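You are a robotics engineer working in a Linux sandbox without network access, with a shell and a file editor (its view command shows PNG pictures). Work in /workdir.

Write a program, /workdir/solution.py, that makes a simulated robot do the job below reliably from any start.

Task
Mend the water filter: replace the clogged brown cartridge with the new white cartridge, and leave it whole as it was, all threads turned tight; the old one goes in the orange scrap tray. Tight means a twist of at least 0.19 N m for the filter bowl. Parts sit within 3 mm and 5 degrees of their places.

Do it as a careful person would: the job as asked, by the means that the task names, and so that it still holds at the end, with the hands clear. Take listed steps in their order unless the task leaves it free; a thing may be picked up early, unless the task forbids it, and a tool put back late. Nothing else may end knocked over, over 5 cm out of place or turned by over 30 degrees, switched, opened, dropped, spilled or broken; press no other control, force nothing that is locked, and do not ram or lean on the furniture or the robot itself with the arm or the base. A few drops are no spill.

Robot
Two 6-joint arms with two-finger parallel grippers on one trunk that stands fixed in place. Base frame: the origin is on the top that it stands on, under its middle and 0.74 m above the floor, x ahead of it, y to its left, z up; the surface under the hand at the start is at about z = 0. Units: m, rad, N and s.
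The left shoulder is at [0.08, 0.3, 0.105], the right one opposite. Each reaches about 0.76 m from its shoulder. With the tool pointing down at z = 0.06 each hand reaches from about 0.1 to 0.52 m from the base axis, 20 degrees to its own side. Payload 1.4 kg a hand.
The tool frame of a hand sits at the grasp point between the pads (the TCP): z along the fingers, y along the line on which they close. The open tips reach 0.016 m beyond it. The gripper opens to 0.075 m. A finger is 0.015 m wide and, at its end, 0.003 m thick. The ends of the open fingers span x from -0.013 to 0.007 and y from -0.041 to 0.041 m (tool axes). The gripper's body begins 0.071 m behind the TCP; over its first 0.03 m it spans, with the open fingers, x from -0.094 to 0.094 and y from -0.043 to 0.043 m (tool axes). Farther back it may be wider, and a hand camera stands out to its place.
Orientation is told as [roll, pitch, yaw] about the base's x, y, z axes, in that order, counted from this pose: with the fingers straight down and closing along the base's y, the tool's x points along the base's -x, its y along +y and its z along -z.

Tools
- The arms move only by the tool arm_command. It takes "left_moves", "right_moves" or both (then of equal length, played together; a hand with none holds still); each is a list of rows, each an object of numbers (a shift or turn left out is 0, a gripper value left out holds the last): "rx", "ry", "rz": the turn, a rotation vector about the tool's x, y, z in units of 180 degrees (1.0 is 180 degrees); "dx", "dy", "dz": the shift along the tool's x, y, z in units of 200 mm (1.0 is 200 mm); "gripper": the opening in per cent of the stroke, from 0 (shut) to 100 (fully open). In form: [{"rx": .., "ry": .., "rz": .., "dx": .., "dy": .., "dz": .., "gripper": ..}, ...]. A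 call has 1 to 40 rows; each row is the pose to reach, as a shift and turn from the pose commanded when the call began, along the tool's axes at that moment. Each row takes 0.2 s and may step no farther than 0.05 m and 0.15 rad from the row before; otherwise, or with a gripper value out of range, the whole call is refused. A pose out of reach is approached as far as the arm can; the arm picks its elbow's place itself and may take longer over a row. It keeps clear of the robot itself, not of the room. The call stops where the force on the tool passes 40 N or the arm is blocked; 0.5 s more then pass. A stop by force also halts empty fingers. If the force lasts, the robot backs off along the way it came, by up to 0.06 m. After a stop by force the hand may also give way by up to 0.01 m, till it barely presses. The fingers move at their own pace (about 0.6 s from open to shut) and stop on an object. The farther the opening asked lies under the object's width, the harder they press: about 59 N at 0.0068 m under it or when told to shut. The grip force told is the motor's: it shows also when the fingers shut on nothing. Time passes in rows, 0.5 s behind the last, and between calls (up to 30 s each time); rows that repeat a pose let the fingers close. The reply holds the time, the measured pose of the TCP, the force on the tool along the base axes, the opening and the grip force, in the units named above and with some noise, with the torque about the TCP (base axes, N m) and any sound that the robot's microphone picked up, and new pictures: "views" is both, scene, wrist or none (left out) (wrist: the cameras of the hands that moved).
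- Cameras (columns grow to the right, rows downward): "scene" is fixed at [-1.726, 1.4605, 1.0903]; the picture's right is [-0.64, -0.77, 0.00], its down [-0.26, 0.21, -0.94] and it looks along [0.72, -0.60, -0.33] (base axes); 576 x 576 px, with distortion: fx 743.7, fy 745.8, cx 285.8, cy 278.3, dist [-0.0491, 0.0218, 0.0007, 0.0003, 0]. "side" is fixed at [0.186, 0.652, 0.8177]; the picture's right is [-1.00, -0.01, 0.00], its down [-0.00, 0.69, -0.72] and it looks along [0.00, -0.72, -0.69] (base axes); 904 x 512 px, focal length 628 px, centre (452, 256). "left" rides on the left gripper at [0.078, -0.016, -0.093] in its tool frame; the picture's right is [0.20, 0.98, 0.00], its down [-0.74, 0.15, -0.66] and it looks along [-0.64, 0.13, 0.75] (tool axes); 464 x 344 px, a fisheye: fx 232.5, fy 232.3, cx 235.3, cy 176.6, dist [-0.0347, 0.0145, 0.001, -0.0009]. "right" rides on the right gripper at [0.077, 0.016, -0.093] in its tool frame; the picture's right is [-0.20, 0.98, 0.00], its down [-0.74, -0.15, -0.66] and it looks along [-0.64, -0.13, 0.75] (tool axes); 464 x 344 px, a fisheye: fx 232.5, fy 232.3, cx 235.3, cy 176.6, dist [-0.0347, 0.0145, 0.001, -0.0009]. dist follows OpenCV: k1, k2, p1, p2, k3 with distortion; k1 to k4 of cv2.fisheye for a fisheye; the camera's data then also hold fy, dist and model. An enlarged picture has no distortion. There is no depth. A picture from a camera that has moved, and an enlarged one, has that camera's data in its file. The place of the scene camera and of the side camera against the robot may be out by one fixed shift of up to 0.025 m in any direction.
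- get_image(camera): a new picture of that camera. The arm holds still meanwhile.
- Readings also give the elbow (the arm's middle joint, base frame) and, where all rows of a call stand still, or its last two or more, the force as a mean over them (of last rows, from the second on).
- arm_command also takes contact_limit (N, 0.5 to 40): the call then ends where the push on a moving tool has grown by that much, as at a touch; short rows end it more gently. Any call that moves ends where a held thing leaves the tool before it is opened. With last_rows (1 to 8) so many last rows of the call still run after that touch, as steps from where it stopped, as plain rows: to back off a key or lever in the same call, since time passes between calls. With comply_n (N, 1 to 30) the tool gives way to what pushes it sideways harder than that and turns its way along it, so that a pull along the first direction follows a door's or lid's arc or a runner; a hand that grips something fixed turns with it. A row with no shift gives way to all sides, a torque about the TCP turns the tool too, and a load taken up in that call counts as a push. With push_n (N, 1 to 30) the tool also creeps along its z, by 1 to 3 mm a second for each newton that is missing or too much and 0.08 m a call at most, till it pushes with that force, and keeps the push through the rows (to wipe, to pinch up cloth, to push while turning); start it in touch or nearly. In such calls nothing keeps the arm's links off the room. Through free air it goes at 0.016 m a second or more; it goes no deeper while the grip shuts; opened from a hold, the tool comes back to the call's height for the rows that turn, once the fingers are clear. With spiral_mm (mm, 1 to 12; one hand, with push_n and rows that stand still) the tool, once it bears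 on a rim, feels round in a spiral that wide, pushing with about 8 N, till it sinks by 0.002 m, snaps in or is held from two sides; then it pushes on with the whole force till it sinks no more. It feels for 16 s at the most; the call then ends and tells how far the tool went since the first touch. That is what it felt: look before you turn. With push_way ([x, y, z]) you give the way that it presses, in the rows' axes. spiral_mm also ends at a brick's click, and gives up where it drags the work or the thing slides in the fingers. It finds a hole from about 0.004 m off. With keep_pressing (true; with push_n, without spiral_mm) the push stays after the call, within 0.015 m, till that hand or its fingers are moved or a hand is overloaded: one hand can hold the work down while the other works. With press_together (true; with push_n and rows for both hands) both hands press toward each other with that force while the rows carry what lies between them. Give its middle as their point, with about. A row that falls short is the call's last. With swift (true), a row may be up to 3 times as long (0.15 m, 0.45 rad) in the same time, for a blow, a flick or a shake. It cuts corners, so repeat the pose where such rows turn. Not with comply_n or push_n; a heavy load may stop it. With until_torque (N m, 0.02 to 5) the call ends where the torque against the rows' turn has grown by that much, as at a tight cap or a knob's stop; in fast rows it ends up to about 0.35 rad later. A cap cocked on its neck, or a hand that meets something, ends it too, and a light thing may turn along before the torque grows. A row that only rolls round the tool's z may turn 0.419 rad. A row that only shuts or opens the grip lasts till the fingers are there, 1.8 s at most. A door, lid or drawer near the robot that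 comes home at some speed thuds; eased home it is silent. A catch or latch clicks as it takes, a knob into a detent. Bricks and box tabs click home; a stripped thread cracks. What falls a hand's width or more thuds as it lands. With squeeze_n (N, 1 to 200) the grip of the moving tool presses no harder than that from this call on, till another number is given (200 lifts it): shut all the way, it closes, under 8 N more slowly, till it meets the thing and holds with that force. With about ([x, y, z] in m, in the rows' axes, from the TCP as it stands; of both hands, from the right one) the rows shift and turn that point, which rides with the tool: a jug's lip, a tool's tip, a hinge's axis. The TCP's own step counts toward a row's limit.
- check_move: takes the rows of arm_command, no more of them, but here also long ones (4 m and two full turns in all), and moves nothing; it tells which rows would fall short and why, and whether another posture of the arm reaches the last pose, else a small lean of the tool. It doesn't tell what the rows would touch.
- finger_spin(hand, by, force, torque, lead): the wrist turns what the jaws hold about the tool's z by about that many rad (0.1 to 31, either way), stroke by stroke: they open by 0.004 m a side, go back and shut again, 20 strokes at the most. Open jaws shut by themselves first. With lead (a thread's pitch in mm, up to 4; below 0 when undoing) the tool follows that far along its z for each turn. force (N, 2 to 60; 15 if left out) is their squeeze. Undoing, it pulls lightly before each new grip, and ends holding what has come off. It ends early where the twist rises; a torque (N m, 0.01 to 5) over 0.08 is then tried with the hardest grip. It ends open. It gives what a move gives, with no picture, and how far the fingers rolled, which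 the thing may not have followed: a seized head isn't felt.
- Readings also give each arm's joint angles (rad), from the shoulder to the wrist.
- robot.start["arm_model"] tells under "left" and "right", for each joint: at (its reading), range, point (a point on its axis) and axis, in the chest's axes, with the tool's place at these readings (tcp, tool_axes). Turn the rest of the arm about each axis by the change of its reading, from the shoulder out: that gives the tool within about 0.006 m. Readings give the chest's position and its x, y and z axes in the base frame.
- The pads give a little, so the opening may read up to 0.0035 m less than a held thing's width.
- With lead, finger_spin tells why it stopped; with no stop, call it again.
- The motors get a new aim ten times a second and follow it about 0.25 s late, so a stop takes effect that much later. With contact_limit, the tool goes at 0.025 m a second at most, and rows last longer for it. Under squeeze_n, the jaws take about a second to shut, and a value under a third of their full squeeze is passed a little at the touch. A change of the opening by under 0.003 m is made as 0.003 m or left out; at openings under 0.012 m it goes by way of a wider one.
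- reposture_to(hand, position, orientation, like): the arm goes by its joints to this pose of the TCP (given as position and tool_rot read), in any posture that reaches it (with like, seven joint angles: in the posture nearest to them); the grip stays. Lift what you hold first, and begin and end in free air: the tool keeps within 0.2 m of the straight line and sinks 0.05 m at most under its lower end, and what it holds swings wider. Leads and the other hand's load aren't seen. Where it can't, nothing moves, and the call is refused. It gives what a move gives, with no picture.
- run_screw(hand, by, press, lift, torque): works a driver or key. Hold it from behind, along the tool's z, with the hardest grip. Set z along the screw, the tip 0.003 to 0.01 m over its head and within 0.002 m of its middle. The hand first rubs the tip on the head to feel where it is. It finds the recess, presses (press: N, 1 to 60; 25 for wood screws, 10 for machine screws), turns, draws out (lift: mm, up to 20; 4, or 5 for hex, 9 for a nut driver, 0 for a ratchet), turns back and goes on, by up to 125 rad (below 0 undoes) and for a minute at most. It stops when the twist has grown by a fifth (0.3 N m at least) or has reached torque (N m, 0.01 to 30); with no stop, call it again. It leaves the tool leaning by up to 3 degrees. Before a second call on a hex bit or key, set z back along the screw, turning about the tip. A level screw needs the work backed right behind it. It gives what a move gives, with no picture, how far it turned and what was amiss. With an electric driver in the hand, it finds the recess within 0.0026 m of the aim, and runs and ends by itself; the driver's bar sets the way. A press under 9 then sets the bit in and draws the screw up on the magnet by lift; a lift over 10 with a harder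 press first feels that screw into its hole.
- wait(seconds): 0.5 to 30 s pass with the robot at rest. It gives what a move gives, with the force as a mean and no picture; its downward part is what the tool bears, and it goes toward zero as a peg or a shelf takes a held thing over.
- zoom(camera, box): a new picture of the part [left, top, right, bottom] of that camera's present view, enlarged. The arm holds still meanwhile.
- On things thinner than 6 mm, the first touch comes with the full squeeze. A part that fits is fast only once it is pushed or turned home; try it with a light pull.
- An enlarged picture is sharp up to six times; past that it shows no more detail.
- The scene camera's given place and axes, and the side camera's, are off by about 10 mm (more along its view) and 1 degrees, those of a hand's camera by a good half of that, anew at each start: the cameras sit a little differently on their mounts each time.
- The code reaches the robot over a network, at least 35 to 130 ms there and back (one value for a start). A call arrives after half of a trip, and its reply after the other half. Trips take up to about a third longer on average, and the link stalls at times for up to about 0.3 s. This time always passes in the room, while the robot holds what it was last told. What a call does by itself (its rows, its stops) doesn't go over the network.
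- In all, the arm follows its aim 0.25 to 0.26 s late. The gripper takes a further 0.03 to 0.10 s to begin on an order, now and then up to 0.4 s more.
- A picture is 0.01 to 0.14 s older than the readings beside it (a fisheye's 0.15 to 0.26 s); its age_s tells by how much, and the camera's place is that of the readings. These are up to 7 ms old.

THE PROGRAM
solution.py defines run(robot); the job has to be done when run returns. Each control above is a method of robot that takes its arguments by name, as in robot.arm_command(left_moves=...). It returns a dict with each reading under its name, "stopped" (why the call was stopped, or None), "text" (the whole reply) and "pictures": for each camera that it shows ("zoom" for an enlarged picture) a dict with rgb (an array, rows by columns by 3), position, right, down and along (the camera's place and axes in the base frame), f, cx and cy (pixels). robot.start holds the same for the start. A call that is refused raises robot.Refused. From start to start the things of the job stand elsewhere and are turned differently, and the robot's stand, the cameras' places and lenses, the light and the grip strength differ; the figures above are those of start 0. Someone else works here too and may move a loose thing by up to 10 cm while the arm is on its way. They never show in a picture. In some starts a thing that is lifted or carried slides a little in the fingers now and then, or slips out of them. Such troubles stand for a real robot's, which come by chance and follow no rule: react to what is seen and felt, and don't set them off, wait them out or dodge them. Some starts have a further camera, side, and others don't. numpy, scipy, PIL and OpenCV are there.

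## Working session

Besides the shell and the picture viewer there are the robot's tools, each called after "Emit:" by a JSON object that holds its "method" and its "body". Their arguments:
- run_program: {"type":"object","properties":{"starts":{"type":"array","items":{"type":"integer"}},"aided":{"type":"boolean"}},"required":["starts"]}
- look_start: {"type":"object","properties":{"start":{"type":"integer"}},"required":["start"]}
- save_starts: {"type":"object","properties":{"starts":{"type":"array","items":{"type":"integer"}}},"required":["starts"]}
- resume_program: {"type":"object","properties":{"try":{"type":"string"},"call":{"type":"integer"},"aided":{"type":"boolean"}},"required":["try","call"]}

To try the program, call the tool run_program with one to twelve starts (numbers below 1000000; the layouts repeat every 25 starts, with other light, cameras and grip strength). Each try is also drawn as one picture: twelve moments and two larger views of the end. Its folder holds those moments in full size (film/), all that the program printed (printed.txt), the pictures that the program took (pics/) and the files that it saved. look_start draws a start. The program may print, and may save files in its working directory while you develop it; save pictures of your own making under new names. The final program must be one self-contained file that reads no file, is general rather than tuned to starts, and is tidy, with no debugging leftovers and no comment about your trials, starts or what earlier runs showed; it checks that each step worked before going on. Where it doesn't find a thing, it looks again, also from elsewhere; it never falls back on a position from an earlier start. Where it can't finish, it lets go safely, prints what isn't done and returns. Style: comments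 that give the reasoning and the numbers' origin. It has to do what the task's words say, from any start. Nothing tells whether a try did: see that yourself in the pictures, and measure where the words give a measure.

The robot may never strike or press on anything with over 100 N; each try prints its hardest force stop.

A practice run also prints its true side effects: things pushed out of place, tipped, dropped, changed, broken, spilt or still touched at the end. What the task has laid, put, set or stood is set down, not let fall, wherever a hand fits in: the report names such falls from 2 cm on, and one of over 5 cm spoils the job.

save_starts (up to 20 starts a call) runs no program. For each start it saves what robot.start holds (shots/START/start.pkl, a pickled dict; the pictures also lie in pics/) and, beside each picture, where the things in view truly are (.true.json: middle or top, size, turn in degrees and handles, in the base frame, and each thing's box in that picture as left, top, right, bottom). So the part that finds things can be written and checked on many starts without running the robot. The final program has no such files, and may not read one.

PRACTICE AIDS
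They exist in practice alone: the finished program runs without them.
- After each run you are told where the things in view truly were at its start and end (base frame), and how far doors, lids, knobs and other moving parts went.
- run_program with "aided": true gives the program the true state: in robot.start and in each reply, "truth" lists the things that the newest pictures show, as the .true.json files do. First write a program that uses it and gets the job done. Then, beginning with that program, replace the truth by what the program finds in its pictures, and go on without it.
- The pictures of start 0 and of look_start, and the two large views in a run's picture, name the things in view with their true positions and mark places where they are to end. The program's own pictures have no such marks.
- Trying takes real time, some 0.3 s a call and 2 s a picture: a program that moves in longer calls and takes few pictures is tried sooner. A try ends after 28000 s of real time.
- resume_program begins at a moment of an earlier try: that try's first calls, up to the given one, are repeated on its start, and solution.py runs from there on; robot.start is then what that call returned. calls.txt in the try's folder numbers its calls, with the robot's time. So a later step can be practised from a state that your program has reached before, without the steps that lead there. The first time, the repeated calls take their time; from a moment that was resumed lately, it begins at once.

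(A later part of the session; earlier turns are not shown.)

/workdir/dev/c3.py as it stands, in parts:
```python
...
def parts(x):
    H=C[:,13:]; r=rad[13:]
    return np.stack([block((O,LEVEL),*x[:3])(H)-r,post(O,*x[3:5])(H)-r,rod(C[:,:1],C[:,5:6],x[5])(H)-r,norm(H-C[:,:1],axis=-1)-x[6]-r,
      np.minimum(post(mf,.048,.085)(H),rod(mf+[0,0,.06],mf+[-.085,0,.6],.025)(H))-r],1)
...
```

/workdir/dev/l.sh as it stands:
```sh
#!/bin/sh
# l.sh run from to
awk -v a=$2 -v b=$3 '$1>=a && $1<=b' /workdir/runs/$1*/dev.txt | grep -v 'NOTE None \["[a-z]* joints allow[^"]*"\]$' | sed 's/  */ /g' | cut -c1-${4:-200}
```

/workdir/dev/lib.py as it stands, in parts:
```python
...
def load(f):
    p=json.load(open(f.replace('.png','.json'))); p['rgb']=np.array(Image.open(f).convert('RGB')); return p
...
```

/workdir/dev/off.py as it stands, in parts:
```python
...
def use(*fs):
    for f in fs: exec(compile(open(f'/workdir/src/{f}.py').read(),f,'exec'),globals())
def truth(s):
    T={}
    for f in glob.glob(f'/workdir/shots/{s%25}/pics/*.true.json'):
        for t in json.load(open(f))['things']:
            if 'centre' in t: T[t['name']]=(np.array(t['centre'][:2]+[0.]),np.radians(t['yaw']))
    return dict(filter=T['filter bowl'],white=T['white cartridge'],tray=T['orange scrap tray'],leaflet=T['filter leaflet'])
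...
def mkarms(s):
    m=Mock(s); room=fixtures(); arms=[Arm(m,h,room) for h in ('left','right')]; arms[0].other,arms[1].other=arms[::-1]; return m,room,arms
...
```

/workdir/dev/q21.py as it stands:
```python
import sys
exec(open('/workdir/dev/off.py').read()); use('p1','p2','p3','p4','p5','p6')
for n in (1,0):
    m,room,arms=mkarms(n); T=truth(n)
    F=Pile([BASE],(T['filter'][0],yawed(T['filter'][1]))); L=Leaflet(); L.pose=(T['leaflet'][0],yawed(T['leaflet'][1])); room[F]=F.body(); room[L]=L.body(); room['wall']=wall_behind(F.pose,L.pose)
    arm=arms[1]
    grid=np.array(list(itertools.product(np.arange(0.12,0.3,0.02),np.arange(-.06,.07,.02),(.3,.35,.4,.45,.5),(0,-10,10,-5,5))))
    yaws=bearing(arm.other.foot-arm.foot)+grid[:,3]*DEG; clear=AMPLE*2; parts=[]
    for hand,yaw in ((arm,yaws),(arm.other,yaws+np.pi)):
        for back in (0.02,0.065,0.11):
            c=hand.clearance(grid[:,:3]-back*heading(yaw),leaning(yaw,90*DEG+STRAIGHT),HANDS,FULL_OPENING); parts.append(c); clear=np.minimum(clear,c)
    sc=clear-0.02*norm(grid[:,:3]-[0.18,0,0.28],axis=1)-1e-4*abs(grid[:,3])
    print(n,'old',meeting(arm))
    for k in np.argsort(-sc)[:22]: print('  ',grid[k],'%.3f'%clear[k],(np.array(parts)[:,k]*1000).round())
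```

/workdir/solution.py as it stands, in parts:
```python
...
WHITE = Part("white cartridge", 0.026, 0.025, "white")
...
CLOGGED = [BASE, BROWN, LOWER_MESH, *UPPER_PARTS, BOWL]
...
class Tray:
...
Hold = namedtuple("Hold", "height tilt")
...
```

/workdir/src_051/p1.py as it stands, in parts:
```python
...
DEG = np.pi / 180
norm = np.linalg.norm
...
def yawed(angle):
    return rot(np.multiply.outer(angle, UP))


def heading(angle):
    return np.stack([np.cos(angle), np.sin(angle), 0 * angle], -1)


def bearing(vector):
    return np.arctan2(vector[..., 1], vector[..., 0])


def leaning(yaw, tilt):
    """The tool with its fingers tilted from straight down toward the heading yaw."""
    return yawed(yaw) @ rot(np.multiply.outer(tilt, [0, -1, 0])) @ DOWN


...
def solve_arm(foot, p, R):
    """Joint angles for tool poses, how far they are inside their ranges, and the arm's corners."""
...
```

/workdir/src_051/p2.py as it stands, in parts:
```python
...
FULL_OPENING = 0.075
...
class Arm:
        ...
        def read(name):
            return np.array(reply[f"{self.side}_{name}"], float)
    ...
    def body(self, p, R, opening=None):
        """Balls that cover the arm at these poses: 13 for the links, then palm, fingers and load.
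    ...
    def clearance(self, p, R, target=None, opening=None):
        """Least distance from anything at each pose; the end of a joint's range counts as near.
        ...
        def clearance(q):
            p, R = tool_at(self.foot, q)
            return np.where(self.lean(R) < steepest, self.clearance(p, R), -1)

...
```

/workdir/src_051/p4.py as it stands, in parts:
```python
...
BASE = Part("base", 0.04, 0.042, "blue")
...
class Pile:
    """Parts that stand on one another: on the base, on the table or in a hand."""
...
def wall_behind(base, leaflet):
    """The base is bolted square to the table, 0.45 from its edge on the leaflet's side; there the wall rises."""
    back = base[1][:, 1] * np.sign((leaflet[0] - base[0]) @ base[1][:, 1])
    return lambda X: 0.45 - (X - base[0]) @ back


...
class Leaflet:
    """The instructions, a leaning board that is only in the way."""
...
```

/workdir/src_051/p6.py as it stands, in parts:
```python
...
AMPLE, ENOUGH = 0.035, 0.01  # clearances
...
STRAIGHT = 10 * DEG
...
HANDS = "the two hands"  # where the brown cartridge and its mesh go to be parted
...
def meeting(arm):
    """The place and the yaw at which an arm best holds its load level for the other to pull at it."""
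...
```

```bash
cd /workdir && cat dev/off.py && cat > dev/q22.py <<'EOF'
import sys
exec(open('/workdir/dev/off.py').read()); use('p1','p2','p3','p4','p5','p6')
def meet(arm, xs, zs, backs, pref, w):
    grid=np.array(list(itertools.product(xs,(0,-0.04,0.04),zs,(0,-15,15))))
    yaws=bearing(arm.other.foot-arm.foot)+grid[:,3]*DEG; clear=AMPLE*2; parts=[]
    for hand,yaw in ((arm,yaws),(arm.other,yaws+np.pi)):
        for back in backs:
            c=hand.clearance(grid[:,:3]-back*heading(yaw),leaning(yaw,90*DEG+STRAIGHT),HANDS,FULL_OPENING); parts.append(c); clear=np.minimum(clear,c)
    sc=clear-w*norm(grid[:,:3]-pref,axis=1)-1e-4*abs(grid[:,3])
    k=np.argmax(sc)
    return grid[k], round(clear[k],3), (np.array(parts)[:,k]*1000).round()
for n in (1,2,0,7,6,4,3,9):
    m,room,arms=mkarms(n); T=truth(n)
    F=Pile([BASE],(T['filter'][0],yawed(T['filter'][1]))); L=Leaflet(); L.pose=(T['leaflet'][0],yawed(T['leaflet'][1])); room[F]=F.body(); room[L]=L.body(); room['wall']=wall_behind(F.pose,L.pose)
    for arm in arms:
        print(n,arm.side,'old',meeting(arm)[0], 'new', *meet(arm,np.arange(0.14,0.29,0.02),(0.3,0.35,0.4,0.45),(0.02,0.06,0.1),[0.16,0,0.35],0.05))
EOF
python3 dev/q22.py; sed -n 1,60p dev/q21.py >/dev/null; sh dev/l.sh 052_start251 270 300 200
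```

```text
import sys,json,glob,pickle,time
def use(*fs):
    for f in fs: exec(compile(open(f'/workdir/src/{f}.py').read(),f,'exec'),globals())
def truth(s):
    T={}
    for f in glob.glob(f'/workdir/shots/{s%25}/pics/*.true.json'):
        for t in json.load(open(f))['things']:
            if 'centre' in t: T[t['name']]=(np.array(t['centre'][:2]+[0.]),np.radians(t['yaw']))
    return dict(filter=T['filter bowl'],white=T['white cartridge'],tray=T['orange scrap tray'],leaflet=T['filter leaflet'])
class Fake:
    def __init__(s,n): s.start=pickle.load(open(f'/workdir/shots/{n}/start.pkl','rb'))
from PIL import Image
def up(rgb,k): return np.ascontiguousarray(cv2.resize(rgb,None,fx=k,fy=k,interpolation=cv2.INTER_CUBIC if k>1 else cv2.INTER_AREA))
def sheet(ims,cols,f='/workdir/pics/m.png'):
    h=max(i.shape[0] for i in ims); w=max(i.shape[1] for i in ims); W=np.zeros((h*((len(ims)+cols-1)//cols),w*cols,3),np.uint8)
    for n,i in enumerate(ims): W[n//cols*h:n//cols*h+i.shape[0],n%cols*w:n%cols*w+i.shape[1]]=i
    Image.fromarray(W).save(f)
import numpy as np
np.set_printoptions(precision=4,suppress=True,linewidth=200)
class Mock(Fake):
    """perfect kinematics, blank pictures"""
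    class Refused(Exception): pass
    def __init__(s,n):
        super().__init__(n); s.t=0; s.calls=0; s.fr=1; s.Q={}; s.R={}
        s.P={k:(np.array(s.start[k+'_position'],float),Rotation.from_euler('xyz',s.start[k+'_tool_rot']).as_matrix()@DOWN) for k in('left','right')}; s.G={k:.075 for k in s.P}
    def reply(s):
        r=dict(stopped=None,text='',t=s.t,pictures={})
        for k,(p,R) in {**s.P,**s.R}.items(): r.update({k+'_position':p,k+'_tool_rot':Rotation.from_matrix(R@DOWN).as_euler('xyz'),k+'_ft_force':[0,0,0],k+'_torque':[0,0,0],k+'_finger_gap':s.G[k]})
        return r
    def arm_command(s,**kw):
        s.calls+=1; n=0
        for k in s.P:
            rows=kw.get(k+'_moves')
            if not rows: continue
            assert len(rows)<=40; a=last=s.P[k]; n=len(rows)
            for r in rows:
                P=compose(a,(np.array([r.get(x,0) for x in('dx','dy','dz')])*.2,rot(np.array([r.get(x,0) for x in('rx','ry','rz')])*np.pi)))
                assert norm(P[0]-last[0])<=.05 and norm(rotvec(P[1]@last[1].T))<=.15,('step',norm(P[0]-last[0]),norm(rotvec(P[1]@last[1].T))); last=P
                if 'gripper' in r: s.G[k]=r['gripper']*.00075
                if s.fr:
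                    foot=np.array(s.start['arm_model'][k]['point'][0])*[1,1,0]; qa=solve_arm(foot,*P)[0]; f=s.fr*np.array([.2,.24,.2,.75,.68,.75])*DEG
                    s.Q[k]=np.clip(s.Q.get(k,qa),qa-f,qa+f); s.R[k]=tool_at(foot,s.Q[k])
            s.P[k]=last
        s.t+=.2*n+.7
        return s.reply()
    def check_move(s,**kw): return dict(text='every row is in reach')
    def get_image(s,camera): return dict(pictures={camera:s.start['pictures'][camera]},text='')
    def wait(s,seconds): return s.reply()
def mkarms(s):
    m=Mock(s); room=fixtures(); arms=[Arm(m,h,room) for h in ('left','right')]; arms[0].other,arms[1].other=arms[::-1]; return m,room,arms
def dots(im,uv,k=1,col=(255,255,0),r=12):
    for u in uv: cv2.circle(im,tuple(np.round(((u+0.5)*k-0.5)*16).astype(int)),r,col,-1,cv2.LINE_AA,4)
    return im
def overlay(v,shape,pose,im=None,k=1,col=(255,255,0),step=.003):
    im=up(v.rgb,k) if im is None else im
    return dots(im,v.outline(shape,pose,np.zeros(3),step)[0],k,col)
def maskim(v):
    g=np.stack(np.meshgrid(np.linspace(-1.1,1.1,400),np.linspace(-.8,.8,300)),-1).reshape(-1,2); t=norm(g,axis=1)[:,None]
    X=v.eye+np.c_[g/t*np.sin(t),np.cos(t)]@v.axes.T; sh=v.shows(X); im=v.rgb.copy(); uv=np.rint(v.project(X[~sh])).astype(int)
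    ok=(uv>=0).all(1)&(uv<[464,344]).all(1); uv=uv[ok][::3]; im[uv[:,1],uv[:,0]]=(0,255,255); return im
1 left old [0.2  0.   0.35] new [0.22 0.   0.45 0.  ] 0.026 [82. 55. 26. 45. 36. 26.]
1 right old [0.2  0.   0.35] new [0.22 0.   0.45 0.  ] 0.026 [45. 36. 26. 82. 55. 26.]
2 left old [0.2  0.   0.35] new [0.22 0.   0.45 0.  ] 0.026 [82. 55. 26. 45. 36. 26.]
2 right old [0.2  0.   0.35] new [0.22 0.   0.45 0.  ] 0.026 [45. 36. 26. 82. 55. 26.]
0 left old [0.16 0.   0.35] new [0.14 0.   0.35 0.  ] 0.046 [95. 77. 46. 95. 77. 46.]
0 right old [0.16 0.   0.35] new [0.14 0.   0.35 0.  ] 0.046 [95. 77. 46. 95. 77. 46.]
7 left old [0.16 0.   0.35] new [0.14 0.   0.35 0.  ] 0.046 [95. 77. 46. 95. 77. 46.]
7 right old [0.16 0.   0.35] new [0.14 0.   0.35 0.  ] 0.046 [95. 77. 46. 95. 77. 46.]
6 left old [0.16 0.   0.35] new [0.14 0.   0.35 0.  ] 0.046 [95. 77. 46. 95. 77. 46.]
6 right old [0.16 0.   0.35] new [0.14 0.   0.35 0.  ] 0.046 [95. 77. 46. 95. 77. 46.]
4 left old [0.16 0.   0.35] new [0.14 0.   0.35 0.  ] 0.046 [95. 77. 46. 95. 77. 46.]
4 right old [0.16 0.   0.35] new [0.14 0.   0.35 0.  ] 0.046 [95. 77. 46. 95. 77. 46.]
3 left old [0.16 0.   0.35] new [0.14 0.   0.35 0.  ] 0.046 [95. 77. 46. 95. 77. 46.]
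3 right old [0.16 0.   0.35] new [0.14 0.   0.35 0.  ] 0.046 [95. 77. 46. 95. 77. 46.]
9 left old [0.16 0.   0.35] new [0.14 0.   0.35 0.  ] 0.046 [95. 77. 46. 95. 77. 46.]
9 right old [0.16 0.   0.35] new [0.14 0.   0.35 0.  ] 0.046 [95. 77. 46. 95. 77. 46.]
 270 395.2 . r n4 p [397.3 -283.4 103.1] aim-p [-0.0 0.1 -1.8] [-0.5 -0.0 -0.3] F [0. 0.3 1.4] T [40.0 60.0 20.0] gap 74.9 Y-107/73
 271 395.2 LOOK r tray(380 -28 14 t0) whit(218 -140 16 t0) resi(520 -170 16 t0) mesh(520 -170 34 t0) carb(520 -170 51 t0) brow(400 -280 58 t0) top (520 -170 69 t0) bowl(521 -480 73 t0 y-107) mesh(400 
 271 395.2 fit 0.84 L1.11 at [396.5 -284.4 -2.3] moved [1.7 1.2 -0.2] lean [2.4 1.5] <- follow
 272 396.9 . r n4 p [399.3 -281.7 81.0] aim-p [1.5 1.2 -0.1] [0.3 -0.2 -0.3] F [-3.2 -0.6 -0.4] T [0.0 70.0 30.0] gap 74.9 Y-107/73
 273 396.9 LOOK r tray(380 -28 14 t0) whit(218 -140 16 t0) resi(520 -170 16 t0) mesh(520 -170 34 t0) carb(520 -170 51 t0) brow(400 -280 58 t0) top (520 -170 69 t0) bowl(521 -480 73 t0 y-107) mesh(400 
 273 396.9 fit 0.85 L1.08 at [396.9 -282.1 -2.9] moved [0.4 2.3 -0.6] lean [2.4 1.5] <- follow
 274 398.3 . r n2 p [400.4 -279.9 81.8] aim-p [-1.6 2.3 0.4] [0.5 0.7 -0.2] F [-4. -0.5 -1.3] T [-50.0 -20.0 -20.0] gap 74.9 Y-107/73
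 275 398.3 LOOK r tray(380 -28 14 t0) whit(218 -140 16 t0) resi(520 -170 16 t0) mesh(520 -170 34 t0) carb(520 -170 51 t0) brow(400 -280 58 t0) top (520 -170 69 t0) bowl(521 -480 73 t0 y-107) mesh(400 
 275 398.3 fit 0.82 L1.08 at [396.8 -281.8 -2.3] moved [-0.1 0.3 0.5] lean [2.4 1.3] <- follow
 276 400.2 . r n1 g0 30 p [400.9 -279.6 82.2] aim-p [-2.1 2.0 -0.0] [0.3 0.6 0.0] F [4.5 0.5 3.3] T [-60.0 30.0 20.0] gap 54.1 Y-107/73
 277 400.2 LOOK r tray(380 -28 14 t0) whit(218 -140 16 t0) resi(520 -170 16 t0) mesh(520 -170 34 t0) carb(520 -170 51 t0) brow(400 -280 58 t0) top (520 -170 69 t0) bowl(521 -480 73 t0 y-107) mesh(400 
 277 400.2 fit 0.84 L1.01 at [396.5 -282.0 -2.0] moved [-0.3 -0.2 0.3] lean [2.3 1.6] <- follow
 278 403.7 . r n13 p [402.7 -278.1 126.0] aim-p [-1.8 1.8 0.6] [0.3 0.5 -0.2] F [-4.7 -1.6 -3. ] T [-20.0 0.0 20.0] gap 54.1 Y-107/73
 279 403.7 LOOK r tray(380 -28 14 t0) whit(218 -140 16 t0) resi(520 -170 16 t0) mesh(520 -170 34 t0) carb(520 -170 51 t0) top (520 -170 69 t0) bowl(521 -480 73 t0 y-107) brow(401 -278 102 t0) mesh(401
 279 403.7 > parting filter bro+low 
 279 403.7 fit 0.57 L1.15 at [394.9 -283.2 -1.2] moved [-1.6 -1.2 0.8] lean [2.7 1.8] <- fit
 279 403.7 fit 0.77 L0.31 at [400.9 -279.1 82.6] moved [1.1 -0.1 -1.2] lean [2.0 1.4] <- fit
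 279 403.7 fit 0.83 L0.74 at [394.9 -283.2 -1.2] moved [-1.7 -1.2 0.8] lean [2.8 2.0] <- fit
 279 403.7 fit 0.82 L0.22 at [401.3 -278.5 108.0] moved [0.5 -0.1 -0.7] lean [2.3 1.5] <- fit
 279 403.7 fit 0.68 L0.96 at [394.8 -283.2 -1.1] moved [-1.7 -1.2 0.9] lean [2.8 2.0] <- fit
 279 403.7 < parting bro+low
 279 403.7 > recover
 279 403.7 STEP ['bas', 'whi', 'bow', 'res+upp+car+str'] [None, 'bro+low']
 279 403.7 > pull_apart right
 281 410.9 . r n25 p [160.3 -27.1 351.2] aim-p [-0.4 -0.0 -0.0] [-0.2 0.1 -0.0] F [ 2.3 -0.2 1.7] T [30.0 -50.0 30.0] gap 54.1 Y-107/73
 282 410.9 LOOK r tray(380 -28 14 t0) whit(218 -140 16 t0) resi(520 -170 16 t0) mesh(520 -170 34 t0) carb(520 -170 51 t0) top (520 -170 69 t0) bowl(521 -480 73 t0 y-107) mesh(145 -22 355 t91) brow(145
 282 410.9 fit 0.74 L0.31 at [159.3 14.0 350.2] moved [0.4 0.3 0.2] lean [-0.2 -57.3] <- fit
 282 410.9 fit 0.84 L0.31 at [159.1 15.6 352.5] moved [0.2 1.9 2.5] lean [0.2 -57.3] <- fit
 283 412.1 . l n1 g100 200 p [319.9 450.1 330.5] aim-p [-0.1 -0.1 -0.5] [-0.1 -0.0 0.0] F [0.7 0.8 0.1] T [20.0 -10.0 -20.0] gap 74.9 Y-107/73
 285 417.8 . l n23 p [159.0 89.0 339.3] aim-p [-0.1 -0.2 1.0] [0.1 -0.2 -0.3] F [1.2 1.6 0.1] T [10.0 20.0 20.0] gap 74.9 Y-107/73
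 286 417.8 LOOK l tray(380 -28 14 t0) whit(218 -140 16 t0) resi(520 -170 16 t0) mesh(520 -170 34 t0) carb(520 -170 51 t0) top (520 -170 69 t0) bowl(521 -480 73 t0 y-107) mesh(145 -22 354 t91) brow(145
 286 417.8 fit 0.65 L0.44 at [157.7 9.3 342.2] moved [-1.4 -6.4 -10.4] lean [-0.6 -57.3] <- fit_widely
 286 417.8 fit 0.28 L0.44 at [158.6 25.8 347.9] moved [-18.6 10.1 -4.6] lean [0.0 -57.3] <- fit_widely
 286 417.8 fit 0.69 L0.44 at [157.7 9.7 341.9] moved [-1.5 -23.9 -10.6] lean [-0.1 -57.2] <- fit_widely
 286 417.8 fit 0.63 L0.44 at [157.8 6.6 343.7] moved [-1.3 -9.0 -26.9] lean [-2.2 -57.3] <- fit_widely
 286 417.8 fit 0.64 L0.44 at [157.7 9.1 342.2] moved [16.6 -6.5 -10.3] lean [-0.7 -57.3] <- fit_widely
 286 417.8 fit 0.66 L0.44 at [157.7 9.2 342.2] moved [-1.4 11.6 -10.3] lean [-0.4 -57.3] <- fit_widely
 286 417.8 fit 0.67 L0.44 at [157.7 9.5 342.0] moved [-1.4 -6.2 7.5] lean [-0.3 -57.2] <- fit_widely
 286 417.8 fit 0.67 L0.26 at [158.6 -0.1 347.6] moved [-0.6 9.2 -4.6] lean [-0.4 -57.3] <- fit_widely
 286 417.8 fit 0.67 L0.26 at [158.6 -0.2 347.6] moved [-18.6 9.1 -4.5] lean [-0.4 -57.3] <- fit_widely
 286 417.8 fit 0.68 L0.26 at [158.5 0.4 347.3] moved [-0.7 -8.3 -4.8] lean [-0.5 -57.2] <- fit_widely
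 286 417.8 fit 0.51 L0.26 at [159.7 -8.4 355.0] moved [0.5 1.0 -15.2] lean [-0.5 -57.1] <- fit_widely
 286 417.8 fit 0.67 L0.26 at [158.6 -0.1 347.6] moved [17.4 9.3 -4.6] lean [-0.4 -57.3] <- fit_widely
 286 417.8 fit 0.65 L0.26 at [158.6 -0.8 347.9] moved [-0.5 26.6 -4.2] lean [-0.3 -57.3] <- fit_widely
 286 417.8 fit 0.66 L0.26 at [158.6 0.1 347.5] moved [-0.6 9.5 13.3] lean [-0.4 -57.3] <- fit_widely
 286 417.8 > close_in left brown cartridge 0.0750
 287 419.9 . l n3 p [158.2 82.8 330.8] aim-p [1.4 -0.2 0.4] [-0.0 -0.1 0.4] F [-0.2 2.6 -2.1] T [-10.0 -20.0 0.0] gap 74.9 Y-107/73
 288 419.9 LOOK l tray(380 -28 14 t0) whit(218 -140 16 t0) resi(520 -170 16 t0) mesh(520 -170 34 t0) carb(520 -170 51 t0) top (520 -170 69 t0) bowl(521 -480 73 t0 y-107) mesh(145 -22 354 t91) brow(145
 288 419.9 fit 0.67 L0.44 at [159.3 9.7 340.2] moved [1.6 -0.1 -1.8] lean [-0.1 -57.2] <- follow
 289 421.5 . l n4 p [159.5 58.1 331.3] aim-p [1.3 -0.3 1.2] [-0.2 -0.8 0.4] F [ 0.9 1.7 -3.3] T [-20.0 30.0 -30.0] gap 74.9 Y-107/73
 290 421.5 LOOK l tray(380 -28 14 t0) whit(218 -140 16 t0) resi(520 -170 16 t0) mesh(520 -170 34 t0) carb(520 -170 51 t0) top (520 -170 69 t0) bowl(521 -480 73 t0 y-107) mesh(145 -22 354 t91) brow(145
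 290 421.5 fit 0.71 L0.43 at [159.1 9.8 340.6] moved [-0.2 0.1 0.4] lean [-0.1 -57.2] <- follow
 291 423.4 . l n5 p [159.7 28.6 334.6] aim-p [0.9 -0.6 5.4] [-0.8 -1.4 0.3] F [ 0.8 2.5 -2.1] T [100.0 120.0 -60.0] gap 74.9 Y-107/73
 292 423.4 LOOK l tray(380 -28 14 t0) whit(218 -140 16 t0) resi(520 -170 16 t0) mesh(520 -170 34 t0) carb(520 -170 51 t0) top (520 -170 69 t0) bowl(521 -480 73 t0 y-107) mesh(145 -22 354 t91) brow(145
 292 423.4 fit 0.69 L0.42 at [157.8 13.4 343.6] moved [-1.3 3.7 3.1] lean [0.2 -57.2] <- follow
 293 424.7 . l n2 p [157.5 33.2 342.8] aim-p [-0.7 0.1 -1.7] [0.6 -0.1 -0.3] F [ 0.1 -0.2 -2.3] T [-70.0 10.0 50.0] gap 74.9 Y-107/73
 294 424.7 LOOK l tray(380 -28 14 t0) whit(218 -140 16 t0) resi(520 -170 16 t0) mesh(520 -170 34 t0) carb(520 -170 51 t0) top (520 -170 69 t0) bowl(521 -480 73 t0 y-107) mesh(145 -22 354 t91) brow(145
 294 424.7 fit 0.69 L0.42 at [157.6 14.2 342.1] moved [-0.2 0.7 -1.5] lean [0.3 -57.2] <- follow
 295 426.0 . l n2 p [157.6 33.9 340.9] aim-p [-0.1 -0.0 -3.8] [0.7 -0.0 -0.1] F [ 0.6 -1.2 0.9] T [-70.0 0.0 20.0] gap 74.9 Y-107/73
 296 426.0 LOOK l tray(380 -28 14 t0) whit(218 -140 16 t0) resi(520 -170 16 t0) mesh(520 -170 34 t0) carb(520 -170 51 t0) top (520 -170 69 t0) bowl(521 -480 73 t0 y-107) mesh(145 -22 354 t91) brow(145
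 296 426.0 fit 0.68 L0.43 at [158.1 14.0 341.4] moved [0.5 -0.2 -0.7] lean [0.4 -57.2] <- follow
 297 427.3 . l n2 p [158.8 33.1 338.5] aim-p [-0.7 -0.2 -2.8] [0.7 -0.2 0.0] F [-0.7 -1.1 1.1] T [-60.0 0.0 -10.0] gap 74.9 Y-107/73
 298 427.3 LOOK l tray(380 -28 14 t0) whit(218 -140 16 t0) resi(520 -170 16 t0) mesh(520 -170 34 t0) carb(520 -170 51 t0) top (520 -170 69 t0) bowl(521 -480 73 t0 y-107) mesh(145 -22 354 t91) brow(145
 298 427.3 fit 0.68 L0.43 at [158.5 13.4 340.6] moved [0.4 -0.6 -0.8] lean [0.4 -57.2] <- follow
 299 428.9 . l n4 p [158.8 12.3 336.9] aim-p [1.1 -0.6 5.6] [-0.9 -1.3 0.3] F [ 0.7 1.9 -3.3] T [60.0 50.0 -30.0] gap 74.9 Y-107/73
 300 428.9 LOOK l tray(380 -28 14 t0) whit(218 -140 16 t0) resi(520 -170 16 t0) mesh(520 -170 34 t0) carb(520 -170 51 t0) top (520 -170 69 t0) bowl(521 -480 73 t0 y-107) mesh(145 -22 353 t91) brow(145
 300 428.9 fit 0.74 L0.41 at [157.6 14.4 343.7] moved [-0.8 1.0 3.1] lean [0.5 -57.2] <- follow
```

```bash
cd /workdir && cat src/dev0.py && cat src/x1.py && ls runs/052_start251 | head -80 && grep -n -i "leant\|TROUBLE" runs/052_start251/dev.txt | cut -c1-400
```

```text
# DEV ONLY
import pickle, time, os, traceback, glob
np.set_printoptions(precision=1, suppress=True, linewidth=250)
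PARTS={p.name:p for p in CLOGGED+[WHITE]}
class D: n=0; t=0; views=[]; out=None; truth=None; depth=0
def say(*a):
    D.out=D.out or open('dev.txt','w'); print('%4d %6.1f'%(D.n,D.t),' '*D.depth,*a,file=D.out,flush=True)
def mm(v): return '['+' '.join('%.1f'%(x*1000) for x in v)+']'
def dg(v): return '['+' '.join('%.1f'%(x/DEG) for x in v)+']'
def tstr(T,keys=None):
    return ' '.join('%s(%d %d %d t%d%s)'%(t['name'].replace('clogged ','').replace('filter ','').replace('orange scrap ','')[:4],*np.round(np.array(t['centre'])*1000),t['tilt'],' y%d'%t['yaw'] if 'bowl' in t['name'] else '') for t in sorted([t for t in T if 'centre' in t and 'leaflet' not in t['name']],key=lambda t:t['centre'][2]))
class Proxy:
    def __init__(s,r): s.r=r; s.start=r.start; s.Refused=r.Refused
    def __getattr__(s,name):
        def f(**kw):
            D.n+=1; r=getattr(s.r,name)(**kw); D.t=r.get('t',D.t); D.last=r
            if 'truth' in r: D.truth=r['truth']
            if name=='check_move' and 'every row is in reach' not in r['text']: say('CHECK',r['text'][:300].replace('\n',' '))
            if name=='arm_command':
                extra=[l for l in r['text'].split('\n') if not any(l.startswith(k) for k in('t:','left_','right_','chest','left joints allow','right joints allow','stops so far','head pan'))]
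                if extra or r['stopped']: say('NOTE',r['stopped'],extra)
            return r
        return f
_play=play
def play(moves, gripper=None, **options):
    r=_play(moves,gripper,**options)
    for a in moves: say('.',a.side[0],'n%d'%len(moves[a]),'' if gripper is None else 'g%d'%gripper,*options.values(),'p',mm(a.pose[0]),'aim-p',mm(a.aim[0]-a.pose[0]),dg(rotvec(a.aim[1]@a.pose[1].T)),'F',a.force,'T',mm(a.torque),'gap %.1f'%(a.gap*1000),*['Y%d/%d'%(t['yaw'],t['centre'][2]*1000) for t in D.truth or [] if 'bowl' in t['name'] and 'centre' in t])
    return r
_fit=View.fit
def fit(s,shape,pose,spread,*a,**k):
    r=_fit(s,shape,pose,spread,*a,**k)
    if hasattr(s,'rec'):
        s.rec['fits'].append((vars(shape),pose,r.pose,r.match,r.length,[(vars(x),p) for x,p in s.screens],spread,a,k))
        if not D.quiet: say('fit %.2f L%.2f'%(r.match,r.length),'at',mm(r.pose[0]),'moved',mm(r.pose[0]-pose[0]),'lean',dg(r.pose[1][:2,2]),'<-',traceback.extract_stack()[-2].name)
    return r
View.fit=fit; D.quiet=False
_look=Job.look
def look(s,arm,at=None):
    v=_look(s,arm,at); pic=dict(D.last['pictures'][arm.side])
    v.rec=dict(n=D.n,side=arm.side,pic=pic,gap=arm.gap,camera=arm.camera,given=arm.given_camera,tint=arm.table_tint,fits=[],truth=D.last.get('truth')); D.views.append(v.rec)
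    if D.last.get('truth') and not D.quiet: say('LOOK',arm.side[0],tstr(D.last['truth']))
    return v
Job.look=look
def desc(x):
    if isinstance(x,Arm): return x.side
    if isinstance(x,(Pile,Tray)): return x.name
    if isinstance(x,Hold): return 'h%.3f/t%d'%(x.height,round(x.tilt/DEG))
    if isinstance(x,list): return '+'.join(p.name[:3] for p in x)
    if isinstance(x,float): return '%.4f'%x
    if isinstance(x,Part): return x.name
    return ''
def traced(name):
    g=getattr(Job,name)
    def f(s,*a):
        say('>',name,*[desc(x) for x in a]); D.depth+=1; q=D.quiet; D.quiet=q or name in('survey','seek')
        try: r=g(s,*a)
        except Trouble as e: say('! TROUBLE',e); raise
        finally: D.depth-=1; D.quiet=q
        if name in('parting','lower','lifts','twist'): say('<',name,desc(r) or r)
        if name=='seat': say('OFFSET',mm(r[1]))
        return r
    setattr(Job,name,f)
for _n in 'inspect survey seek lose take set_aside scrap stack pull_apart unscrew tighten recover parting lower lifts press twist withdraw close_in centre seat'.split(): traced(_n)
def pstate(p): return p and dict(vars(p),parts=[x.name for x in p.parts])
def pload(d):
    if not d: return None
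    p=Pile([]); vars(p).update(d); p.parts=[PARTS[n] for n in d['parts']]; return p
SKIP=('astray','base','robot','room','arms','filter','tray','leaflet','piles','other','held','hold')
_step=Job.step
def step(s):
    st=dict(n=D.n,start=s.robot.start,piles=[pstate(p) for p in s.piles],tray=s.tray.pose,leaflet=s.leaflet.pose,job={k:v for k,v in vars(s).items() if k not in SKIP},
            arms=[(pstate(a.held),a.hold and tuple(a.hold),{k:v for k,v in vars(a).items() if k not in SKIP}) for a in s.arms])
    pickle.dump(st,open('state_%d.pkl'%D.n,'wb')); say('STEP',[desc(p.parts) for p in s.piles],[a.held and desc(a.held.parts) for a in s.arms])
    if STOP_AT and STOP_AT(s): raise SystemExit
    return _step(s)
Job.step=step; STOP_AT=None
_run=run
def run(robot):
    r=Proxy(robot); t0=time.time()
    if robot.start.get('t',0)>1:
        st=pickle.load(open(open('/workdir/resume.txt').read().strip(),'rb')); D.n=st['n']; r.start=st['start']
        def survey(s):
            s.piles=[pload(p) for p in st['piles']]; s.filter=s.piles[0]; s.tray.pose=st['tray']; s.leaflet.pose=st['leaflet']; vars(s).update(st['job'])
            for a,(h,hold,v) in zip(s.arms,st['arms']): vars(a).update(v); a.held=pload(h); a.hold=hold and Hold(*hold)
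            for a in s.arms:
                a.note(robot.start)
                if norm(a.pose[0]-a.aim[0])>0.02: a.aim=a.pose
            for th in (s.tray,s.leaflet,*s.piles): s.place(th,th.pose)
            s.room['wall']=wall_behind(s.filter.pose,s.leaflet.pose)
        Job.survey=survey
    try: _run(r)
    except SystemExit: pass
    except Exception: say(traceback.format_exc()); print(traceback.format_exc()[-600:])
    finally: pickle.dump(D.views,open('views.pkl','wb')); say('END real %.0f cpu %.0f'%(time.time()-t0,time.process_time()))
MAX_FAILURES = 3
STOP_AT=lambda s: WHITE in s.filter.parts
calls.txt
dev.txt
film
film.png
pics
printed.txt
solution.py
state_156.pkl
state_185.pkl
state_213.pkl
state_235.pkl
state_263.pkl
state_279.pkl
state_316.pkl
state_368.pkl
state_392.pkl
state_41.pkl
state_438.pkl
state_442.pkl
state_454.pkl
state_469.pkl
state_487.pkl
state_511.pkl
state_535.pkl
state_553.pkl
state_578.pkl
state_606.pkl
state_641.pkl
views.pkl
439: 312  441.1   NOTE stopped in row 9 (right hand): the arm was blocked (upper arm on something outside); the commanded pose is now the measured one ['the right upper arm leant on something, up to 91 N', 'hardest press of base, trunk or arm so far: 91 N', 'stopped in row 9 (right hand): the arm was blocked (upper arm on something outside); the commanded pose is now the measured one']
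445: 313  441.9   ! TROUBLE the brown cartridge didn't come away in the other hand
476: 325  459.5   ! TROUBLE the brown cartridge has fallen off the mesh
594: 396  566.7   ! TROUBLE the brown cartridge isn't in sight
643: 442  650.2   ! TROUBLE the brown cartridge stands 0.038 m from where it was seen
952: 575  785.0   ! TROUBLE the bowl didn't come up
```

```bash
cd /workdir && cat > dev/q23.py <<'EOF'
import sys
exec(open('/workdir/dev/off.py').read()); use('p1','p2','p3','p4','p5','p6')
st=pickle.load(open('/workdir/runs/052_start251/state_279.pkl','rb'))
print(st['piles'][0]['pose'],st['leaflet'], truth(1))
m,room,arms=mkarms(1)
F=Pile([BASE],st['piles'][0]['pose']); L=Leaflet(); L.pose=st['leaflet']; room[F]=F.body(); room[L]=L.body(); room['wall']=wall_behind(F.pose,L.pose)
print(meeting(arms[1]))
T=truth(1)
w2=wall_behind((T['filter'][0],yawed(T['filter'][1])),(T['leaflet'][0],None))
for w in (room['wall'],w2):
    print([round(float(w(np.array(X))),3) for X in ([0,0,0],[0,-.3,0],[0,-.5,0],[-0.1,-0.5,0],[0,.3,0.])])
for a in arms: print(a.foot)
a=arms[1]
for pos in ([.16,0,.35],[.2,0,.35],[.24,0,.4],[.22,0,.45],[.26,0,.4]):
  for back in (0.02,0.06,0.1):
    yaw=np.pi/2
    p=np.array(pos)-back*heading(yaw); R=leaning(yaw,90*DEG+STRAIGHT)
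    c,r,ro=a.body(p,R,FULL_OPENING); d=w2(c)-r
    print(pos,back,'wall',d.min().round(3),d.argmin(),'room',ro.round(2),'q',solve_arm(a.foot,p,R)[0].round(2),'elbow',c[5].round(3))
EOF
python3 dev/q23.py; sh dev/l.sh 052_start251 305 326 220
```

```text
(array([ 0.4039, -0.2799,  0.    ]), array([[ 0.7318,  0.6815,  0.    ],
       [-0.6815,  0.7318,  0.    ],
       [-0.    , -0.    ,  1.    ]])) (array([ 0.2374, -0.6044,  0.    ]), array([[-0.6695, -0.7428,  0.    ],
       [ 0.7428, -0.6695,  0.    ],
       [ 0.    ,  0.    ,  1.    ]])) {'filter': (array([ 0.4  , -0.279,  0.   ]), np.float64(2.356194490192345)), 'white': (array([ 0.218, -0.14 ,  0.   ]), np.float64(-1.710422666954443)), 'tray': (array([ 0.38 , -0.028,  0.   ]), np.float64(-0.7155849933176751)), 'leaflet': (array([ 0.243, -0.589,  0.   ]), np.float64(2.2863813201125716))}
(array([0.2 , 0.  , 0.35]), np.float64(1.5707963267948966))
[0.38, 0.16, 0.014, -0.054, 0.599]
[0.364, 0.152, 0.011, -0.06, 0.577]
[ 0.06  0.3  -0.  ]
[ 0.06 -0.3  -0.  ]
[0.16, 0, 0.35] 0.02 wall -0.02 5 room 0.67 q [ 0.82 -0.8   2.38 -0.24  0.73  0.16] elbow [-0.056 -0.425  0.288]
[0.16, 0, 0.35] 0.06 wall -0.037 5 room 0.58 q [ 0.6  -0.92  2.42 -0.23  0.95  0.25] elbow [-0.097 -0.407  0.265]
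[0.16, 0, 0.35] 0.1 wall -0.024 5 room 0.28 q [ 0.27 -0.98  2.5  -0.53  1.25  0.56] elbow [-0.132 -0.354  0.251]
[0.2, 0, 0.35] 0.02 wall 0.006 5 room 0.64 q [ 0.66 -0.67  2.36 -0.39  0.89  0.22] elbow [-0.054 -0.388  0.312]
[0.2, 0, 0.35] 0.06 wall -0.003 5 room 0.44 q [ 0.45 -0.76  2.41 -0.46  1.09  0.34] elbow [-0.086 -0.371  0.296]
[0.2, 0, 0.35] 0.1 wall 0.014 5 room 0.22 q [ 0.2  -0.77  2.5  -0.89  1.31  0.72] elbow [-0.1   -0.332  0.295]
[0.24, 0, 0.4] 0.02 wall 0.046 5 room 0.52 q [ 0.54 -0.5   2.1  -0.36  1.01  0.28] elbow [-0.031 -0.355  0.337]
[0.24, 0, 0.4] 0.06 wall 0.04 5 room 0.36 q [ 0.36 -0.56  2.16 -0.49  1.17  0.43] elbow [-0.053 -0.343  0.329]
[0.24, 0, 0.4] 0.1 wall 0.055 5 room 0.19 q [ 0.15 -0.55  2.25 -0.99  1.34  0.84] elbow [-0.056 -0.318  0.331]
[0.22, 0, 0.45] 0.02 wall 0.045 5 room 0.57 q [ 0.59 -0.5   1.88 -0.11  0.96  0.25] elbow [-0.028 -0.36   0.337]
[0.22, 0, 0.45] 0.06 wall 0.036 5 room 0.39 q [ 0.4  -0.57  1.94 -0.23  1.14  0.39] elbow [-0.053 -0.348  0.327]
[0.22, 0, 0.45] 0.1 wall 0.047 5 room 0.2 q [ 0.17 -0.59  2.05 -0.69  1.33  0.78] elbow [-0.064 -0.322  0.325]
[0.26, 0, 0.4] 0.02 wall 0.063 5 room 0.48 q [ 0.49 -0.43  2.07 -0.42  1.05  0.31] elbow [-0.02  -0.343  0.345]
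[0.26, 0, 0.4] 0.06 wall 0.058 5 room 0.33 q [ 0.33 -0.48  2.14 -0.58  1.2   0.47] elbow [-0.037 -0.333  0.339]
[0.26, 0, 0.4] 0.1 wall 0.074 5 room 0.18 q [ 0.14 -0.45  2.21 -1.09  1.35  0.89] elbow [-0.035 -0.313  0.342]
 305 432.8 . l n2 p [158.0 14.0 343.0] aim-p [0.1 -0.9 -2.2] [0.7 0.4 0.1] F [-0.8 0.3 1. ] T [-50.0 -40.0 10.0] gap 74.9 Y-107/73
 306 432.8 LOOK l tray(380 -28 14 t0) whit(218 -140 16 t0) resi(520 -170 16 t0) mesh(520 -170 34 t0) carb(520 -170 51 t0) top (520 -170 69 t0) bowl(521 -480 73 t0 y-107) mesh(145 -22 353 t91) brow(145 -5 354 t91)
 306 432.8 fit 0.70 L0.42 at [157.9 14.5 342.2] moved [0.9 0.3 -0.2] lean [0.5 -57.2] <- follow
 307 434.0 . l n2 p [157.9 13.7 341.5] aim-p [0.0 -0.4 -1.2] [0.6 0.3 -0.0] F [0.5 0.6 0.6] T [-20.0 -60.0 10.0] gap 74.9 Y-107/73
 308 434.0 LOOK l tray(380 -28 14 t0) whit(218 -140 16 t0) resi(520 -170 16 t0) mesh(520 -170 34 t0) carb(520 -170 51 t0) top (520 -170 69 t0) bowl(521 -480 73 t0 y-107) mesh(145 -22 353 t91) brow(145 -5 354 t91)
 308 434.0 fit 0.75 L0.42 at [157.5 14.4 342.4] moved [-0.4 -0.1 0.2] lean [0.5 -57.2] <- follow
 309 435.8 . l n1 g0 200 p [157.7 13.3 340.9] aim-p [0.2 -0.0 -0.6] [0.3 0.2 0.1] F [0. 1.3 0.9] T [-90.0 -40.0 0.0] gap 51.0 Y-107/73
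 310 437.1 . r n1 g0 200 p [161.8 -27.2 349.8] aim-p [-1.9 0.1 1.4] [-0.0 0.1 0.2] F [-0.4 0.6 -0.4] T [-20.0 30.0 -20.0] gap 53.8 Y-107/73
 311 437.1 LOOK l tray(380 -28 14 t0) whit(218 -140 16 t0) resi(520 -170 16 t0) mesh(520 -170 34 t0) carb(520 -170 51 t0) top (520 -170 69 t0) bowl(521 -480 73 t0 y-107) mesh(146 -22 353 t91) brow(145 -5 353 t91)
 311 437.1 fit 0.75 L0.33 at [158.1 14.7 342.3] moved [0.5 0.3 -0.1] lean [0.3 -57.2] <- follow
 312 441.1 NOTE stopped in row 9 (right hand): the arm was blocked (upper arm on something outside); the commanded pose is now the measured one ['the right upper arm leant on something, up to 91 N', 'hardest press of bas
 312 441.1 . r n15 p [168.6 -25.9 339.7] aim-p [0.0 0.0 0.0] [0.0 0.0 0.0] F [-1.4 -0.6 -2.3] T [-50.0 60.0 -20.0] gap 53.8 Y-107/73
 312 441.1 . l n15 p [159.4 27.1 342.0] aim-p [0.0 0.0 0.0] [0.0 0.0 0.0] F [-0.3 0.6 -0.8] T [10.0 -10.0 -30.0] gap 51.0 Y-107/73
 313 441.9 NOTE None ['hardest press of base, trunk or arm so far: 91 N']
 313 441.9 . r n1 p [168.7 -25.9 340.1] aim-p [-0.1 0.0 -0.4] [-0.1 0.2 0.0] F [-0.1 -0.2 0.1] T [20.0 -10.0 -30.0] gap 53.8 Y-107/73
 313 441.9 . l n1 p [159.4 27.0 341.9] aim-p [0.0 0.1 0.1] [-0.0 0.0 0.1] F [ 0.4 0.3 -0.2] T [-10.0 10.0 -20.0] gap 51.0 Y-107/73
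 313 441.9 ! TROUBLE the brown cartridge didn't come away in the other hand
 313 441.9 > recover
 313 441.9 > withdraw left
 314 442.8 NOTE None ['hardest press of base, trunk or arm so far: 91 N']
 314 442.8 . l n1 p [159.4 27.0 341.9] aim-p [0.0 0.0 0.0] [0.0 -0.0 -0.1] F [ 0.6 0.7 -0.1] T [-40.0 10.0 0.0] gap 51.0 Y-107/73
 315 443.8 NOTE None ['heard: thud', 'hardest press of base, trunk or arm so far: 91 N']
 315 443.8 . l n1 g100 200 p [161.0 26.4 341.1] aim-p [-1.6 0.6 0.8] [-0.2 -0.2 -0.2] F [-0.5 0.8 -2.1] T [-20.0 0.0 40.0] gap 74.9 Y-107/73
 316 446.3 NOTE None ['hardest press of base, trunk or arm so far: 91 N']
 316 446.3 . l n8 p [156.9 87.7 332.7] aim-p [-1.5 0.7 0.3] [0.3 0.0 -0.8] F [-1.6 -3. -0.4] T [50.0 0.0 40.0] gap 74.9 Y-107/73
 316 446.3 STEP ['bas', 'whi', 'bow', 'res+upp+car+str'] [None, 'bro+low']
 316 446.3 > pull_apart right
 318 451.6 NOTE None ['hardest press of base, trunk or arm so far: 91 N']
 318 451.6 . l n22 p [322.2 449.3 331.3] aim-p [-2.4 0.7 -1.3] [0.4 1.2 0.2] F [-1. -1.9 -3.7] T [-20.0 -50.0 30.0] gap 74.9 Y-107/73
 320 452.9 NOTE None ['hardest press of base, trunk or arm so far: 91 N']
 320 452.9 . r n2 p [158.7 -29.2 348.9] aim-p [0.9 0.1 0.3] [-0.3 0.0 -0.6] F [ 1.5 -0.6 -2.6] T [40.0 -20.0 40.0] gap 53.8 Y-107/73
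 321 452.9 LOOK r tray(380 -28 14 t0) whit(218 -140 16 t0) resi(520 -170 16 t0) brow(150 -53 16 t180) mesh(520 -170 34 t0) carb(520 -170 51 t0) top (520 -170 69 t0) bowl(521 -480 73 t0 y-107) mesh(143 -24 352 t91)
 321 452.9 fit 0.68 L0.31 at [157.5 12.7 348.4] moved [0.3 -0.7 -1.1] lean [0.3 -57.3] <- fit
 321 452.9 fit 0.70 L0.31 at [157.3 11.9 347.4] moved [0.1 -1.5 -2.2] lean [0.3 -57.3] <- fit
 322 454.0 NOTE None ['hardest press of base, trunk or arm so far: 91 N']
 322 454.0 . l n1 g100 200 p [321.8 449.4 331.2] aim-p [-2.0 0.6 -1.2] [0.4 1.2 0.1] F [-0.8 -0.7 -3.1] T [-20.0 -110.0 -40.0] gap 74.9 Y-107/73
 324 459.5 NOTE None ['hardest press of base, trunk or arm so far: 91 N']
 324 459.5 . l n23 p [158.8 85.6 336.0] aim-p [-1.6 0.0 -1.3] [0.0 -0.8 -0.5] F [ 1.2 -0.6 2.2] T [-40.0 70.0 70.0] gap 74.9 Y-107/73
 325 459.5 LOOK l tray(380 -28 14 t0) whit(218 -140 16 t0) resi(520 -170 16 t0) brow(150 -53 16 t180) mesh(520 -170 34 t0) carb(520 -170 51 t0) top (520 -170 69 t0) bowl(521 -480 73 t0 y-107) mesh(143 -24 353 t91)
 325 459.5 fit 0.41 L0.43 at [156.3 13.9 335.5] moved [-1.3 1.2 -13.0] lean [-0.2 -57.2] <- fit_widely
 325 459.5 fit 0.42 L0.43 at [156.2 13.3 336.6] moved [-19.3 0.6 -11.9] lean [-0.1 -57.3] <- fit_widely
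 325 459.5 fit 0.45 L0.43 at [155.6 16.1 335.3] moved [-1.9 -14.6 -13.2] lean [0.5 -57.2] <- fit_widely
 325 459.5 fit 0.41 L0.43 at [156.3 13.2 335.9] moved [-1.2 0.5 -30.5] lean [-0.1 -57.2] <- fit_widely
 325 459.5 fit 0.41 L0.43 at [156.2 13.5 335.6] moved [16.7 0.8 -12.8] lean [-0.1 -57.2] <- fit_widely
 325 459.5 fit 0.40 L0.44 at [156.6 12.6 336.1] moved [-0.9 17.8 -12.4] lean [-0.6 -57.2] <- fit_widely
 325 459.5 fit 0.42 L0.43 at [155.7 14.9 335.0] moved [-1.8 2.2 4.5] lean [0.7 -57.2] <- fit_widely
 325 459.5 fit 0.86 L0.26 at [156.3 -16.6 338.9] moved [-1.3 -4.3 -9.7] lean [0.8 -57.1] <- fit_widely
 325 459.5 ! TROUBLE the brown cartridge has fallen off the mesh
 325 459.5 > recover
 325 459.5 > withdraw left
 326 460.9 NOTE None ['hardest press of base, trunk or arm so far: 91 N']
 326 460.9 . l n1 p [157.0 85.0 335.9] aim-p [1.7 0.4 0.5] [0.1 -0.1 0.2] F [0.2 0.6 0.3] T [40.0 30.0 -70.0] gap 74.9 Y-107/73
```

```bash
cd /workdir && grep -n "def meeting" -A13 runs/052_start251/solution.py; cat > dev/q23.py <<'EOF'
import sys
exec(open('/workdir/dev/off.py').read()); use('p1','p2','p3','p4','p5','p6')
st=pickle.load(open('/workdir/runs/052_start251/state_279.pkl','rb'))
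PARTS={p.name:p for p in CLOGGED+[WHITE]}
def pload(d):
    if not d: return None
    p=Pile([]); vars(p).update(d); p.parts=[PARTS[n] for n in d['parts']]; return p
m,room,arms=mkarms(1)
piles=[pload(p) for p in st['piles']]
L=Leaflet(); L.pose=st['leaflet']; T=Tray(); T.pose=st['tray']
for th in piles+[L,T]: room[th]=th.body()
room['wall']=wall_behind(piles[0].pose,L.pose)
for a,(h,hold,v) in zip(arms,st['arms']): vars(a).update(v); a.held=pload(h); a.hold=hold and Hold(*hold)
print(meeting(arms[1]), arms[1].foot, arms[1].rest, arms[1].failed)
a=arms[1]
for pos in ([.16,0,.35],[.2,0,.35],[.24,0,.4]):
  for hand,yaw in ((a,np.pi/2),(a.other,-np.pi/2)):
    print(pos,hand.side,[round(float(hand.clearance(np.array(pos)-back*heading(yaw),leaning(yaw,90*DEG+STRAIGHT),HANDS,FULL_OPENING)),3) for back in (.02,.07,.12)])
EOF
python3 dev/q23.py
```

```text
1061:def meeting(arm):
1062-    """The place and the yaw at which an arm best holds its load level for the other to pull at it."""
1063-    xs, ys, zs, turns = np.arange(0.12, 0.3, 0.04), (0, -0.05, 0.05), (0.25, 0.3, 0.35), (0, -20, 20)
1064-    grid = np.array(list(itertools.product(xs, ys, zs, turns)))
1065-    yaws = bearing(arm.other.foot - arm.foot) + grid[:, 3] * DEG
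1066-    clear = AMPLE * 2
1067-    for hand, yaw in ((arm, yaws), (arm.other, yaws + np.pi)):
1068-        for back in (0.02, 0.07, 0.12):
1069-            pose = grid[:, :3] - back * heading(yaw), leaning(yaw, 90 * DEG + STRAIGHT)
1070-            clear = np.minimum(clear, hand.clearance(*pose, HANDS, FULL_OPENING))
1071-    k = np.argmax(clear - 0.02 * norm(grid[:, :3] - [0.18, 0, 0.28], axis=1) - 1e-4 * abs(grid[:, 3]))
1072-    return grid[k, :3], yaws[k]
1073-
1074-
(array([0.2 , 0.  , 0.35]), np.float64(1.5707963267948966)) [ 0.06 -0.3  -0.  ] (array([ 0.3198, -0.45  ,  0.33  ]), array([[-0.5332,  0.5   ,  0.6824],
       [ 0.3078,  0.866 , -0.394 ],
       [-0.788 ,  0.    , -0.6157]])) []
[0.16, 0, 0.35] right [-0.014, -0.029, 0.018]
[0.16, 0, 0.35] left [0.096, 0.072, 0.018]
[0.2, 0, 0.35] right [0.013, 0.006, -0.016]
[0.2, 0, 0.35] left [0.091, 0.053, -0.016]
[0.24, 0, 0.4] right [0.054, 0.043, -0.012]
[0.24, 0, 0.4] left [0.074, 0.043, -0.012]
```

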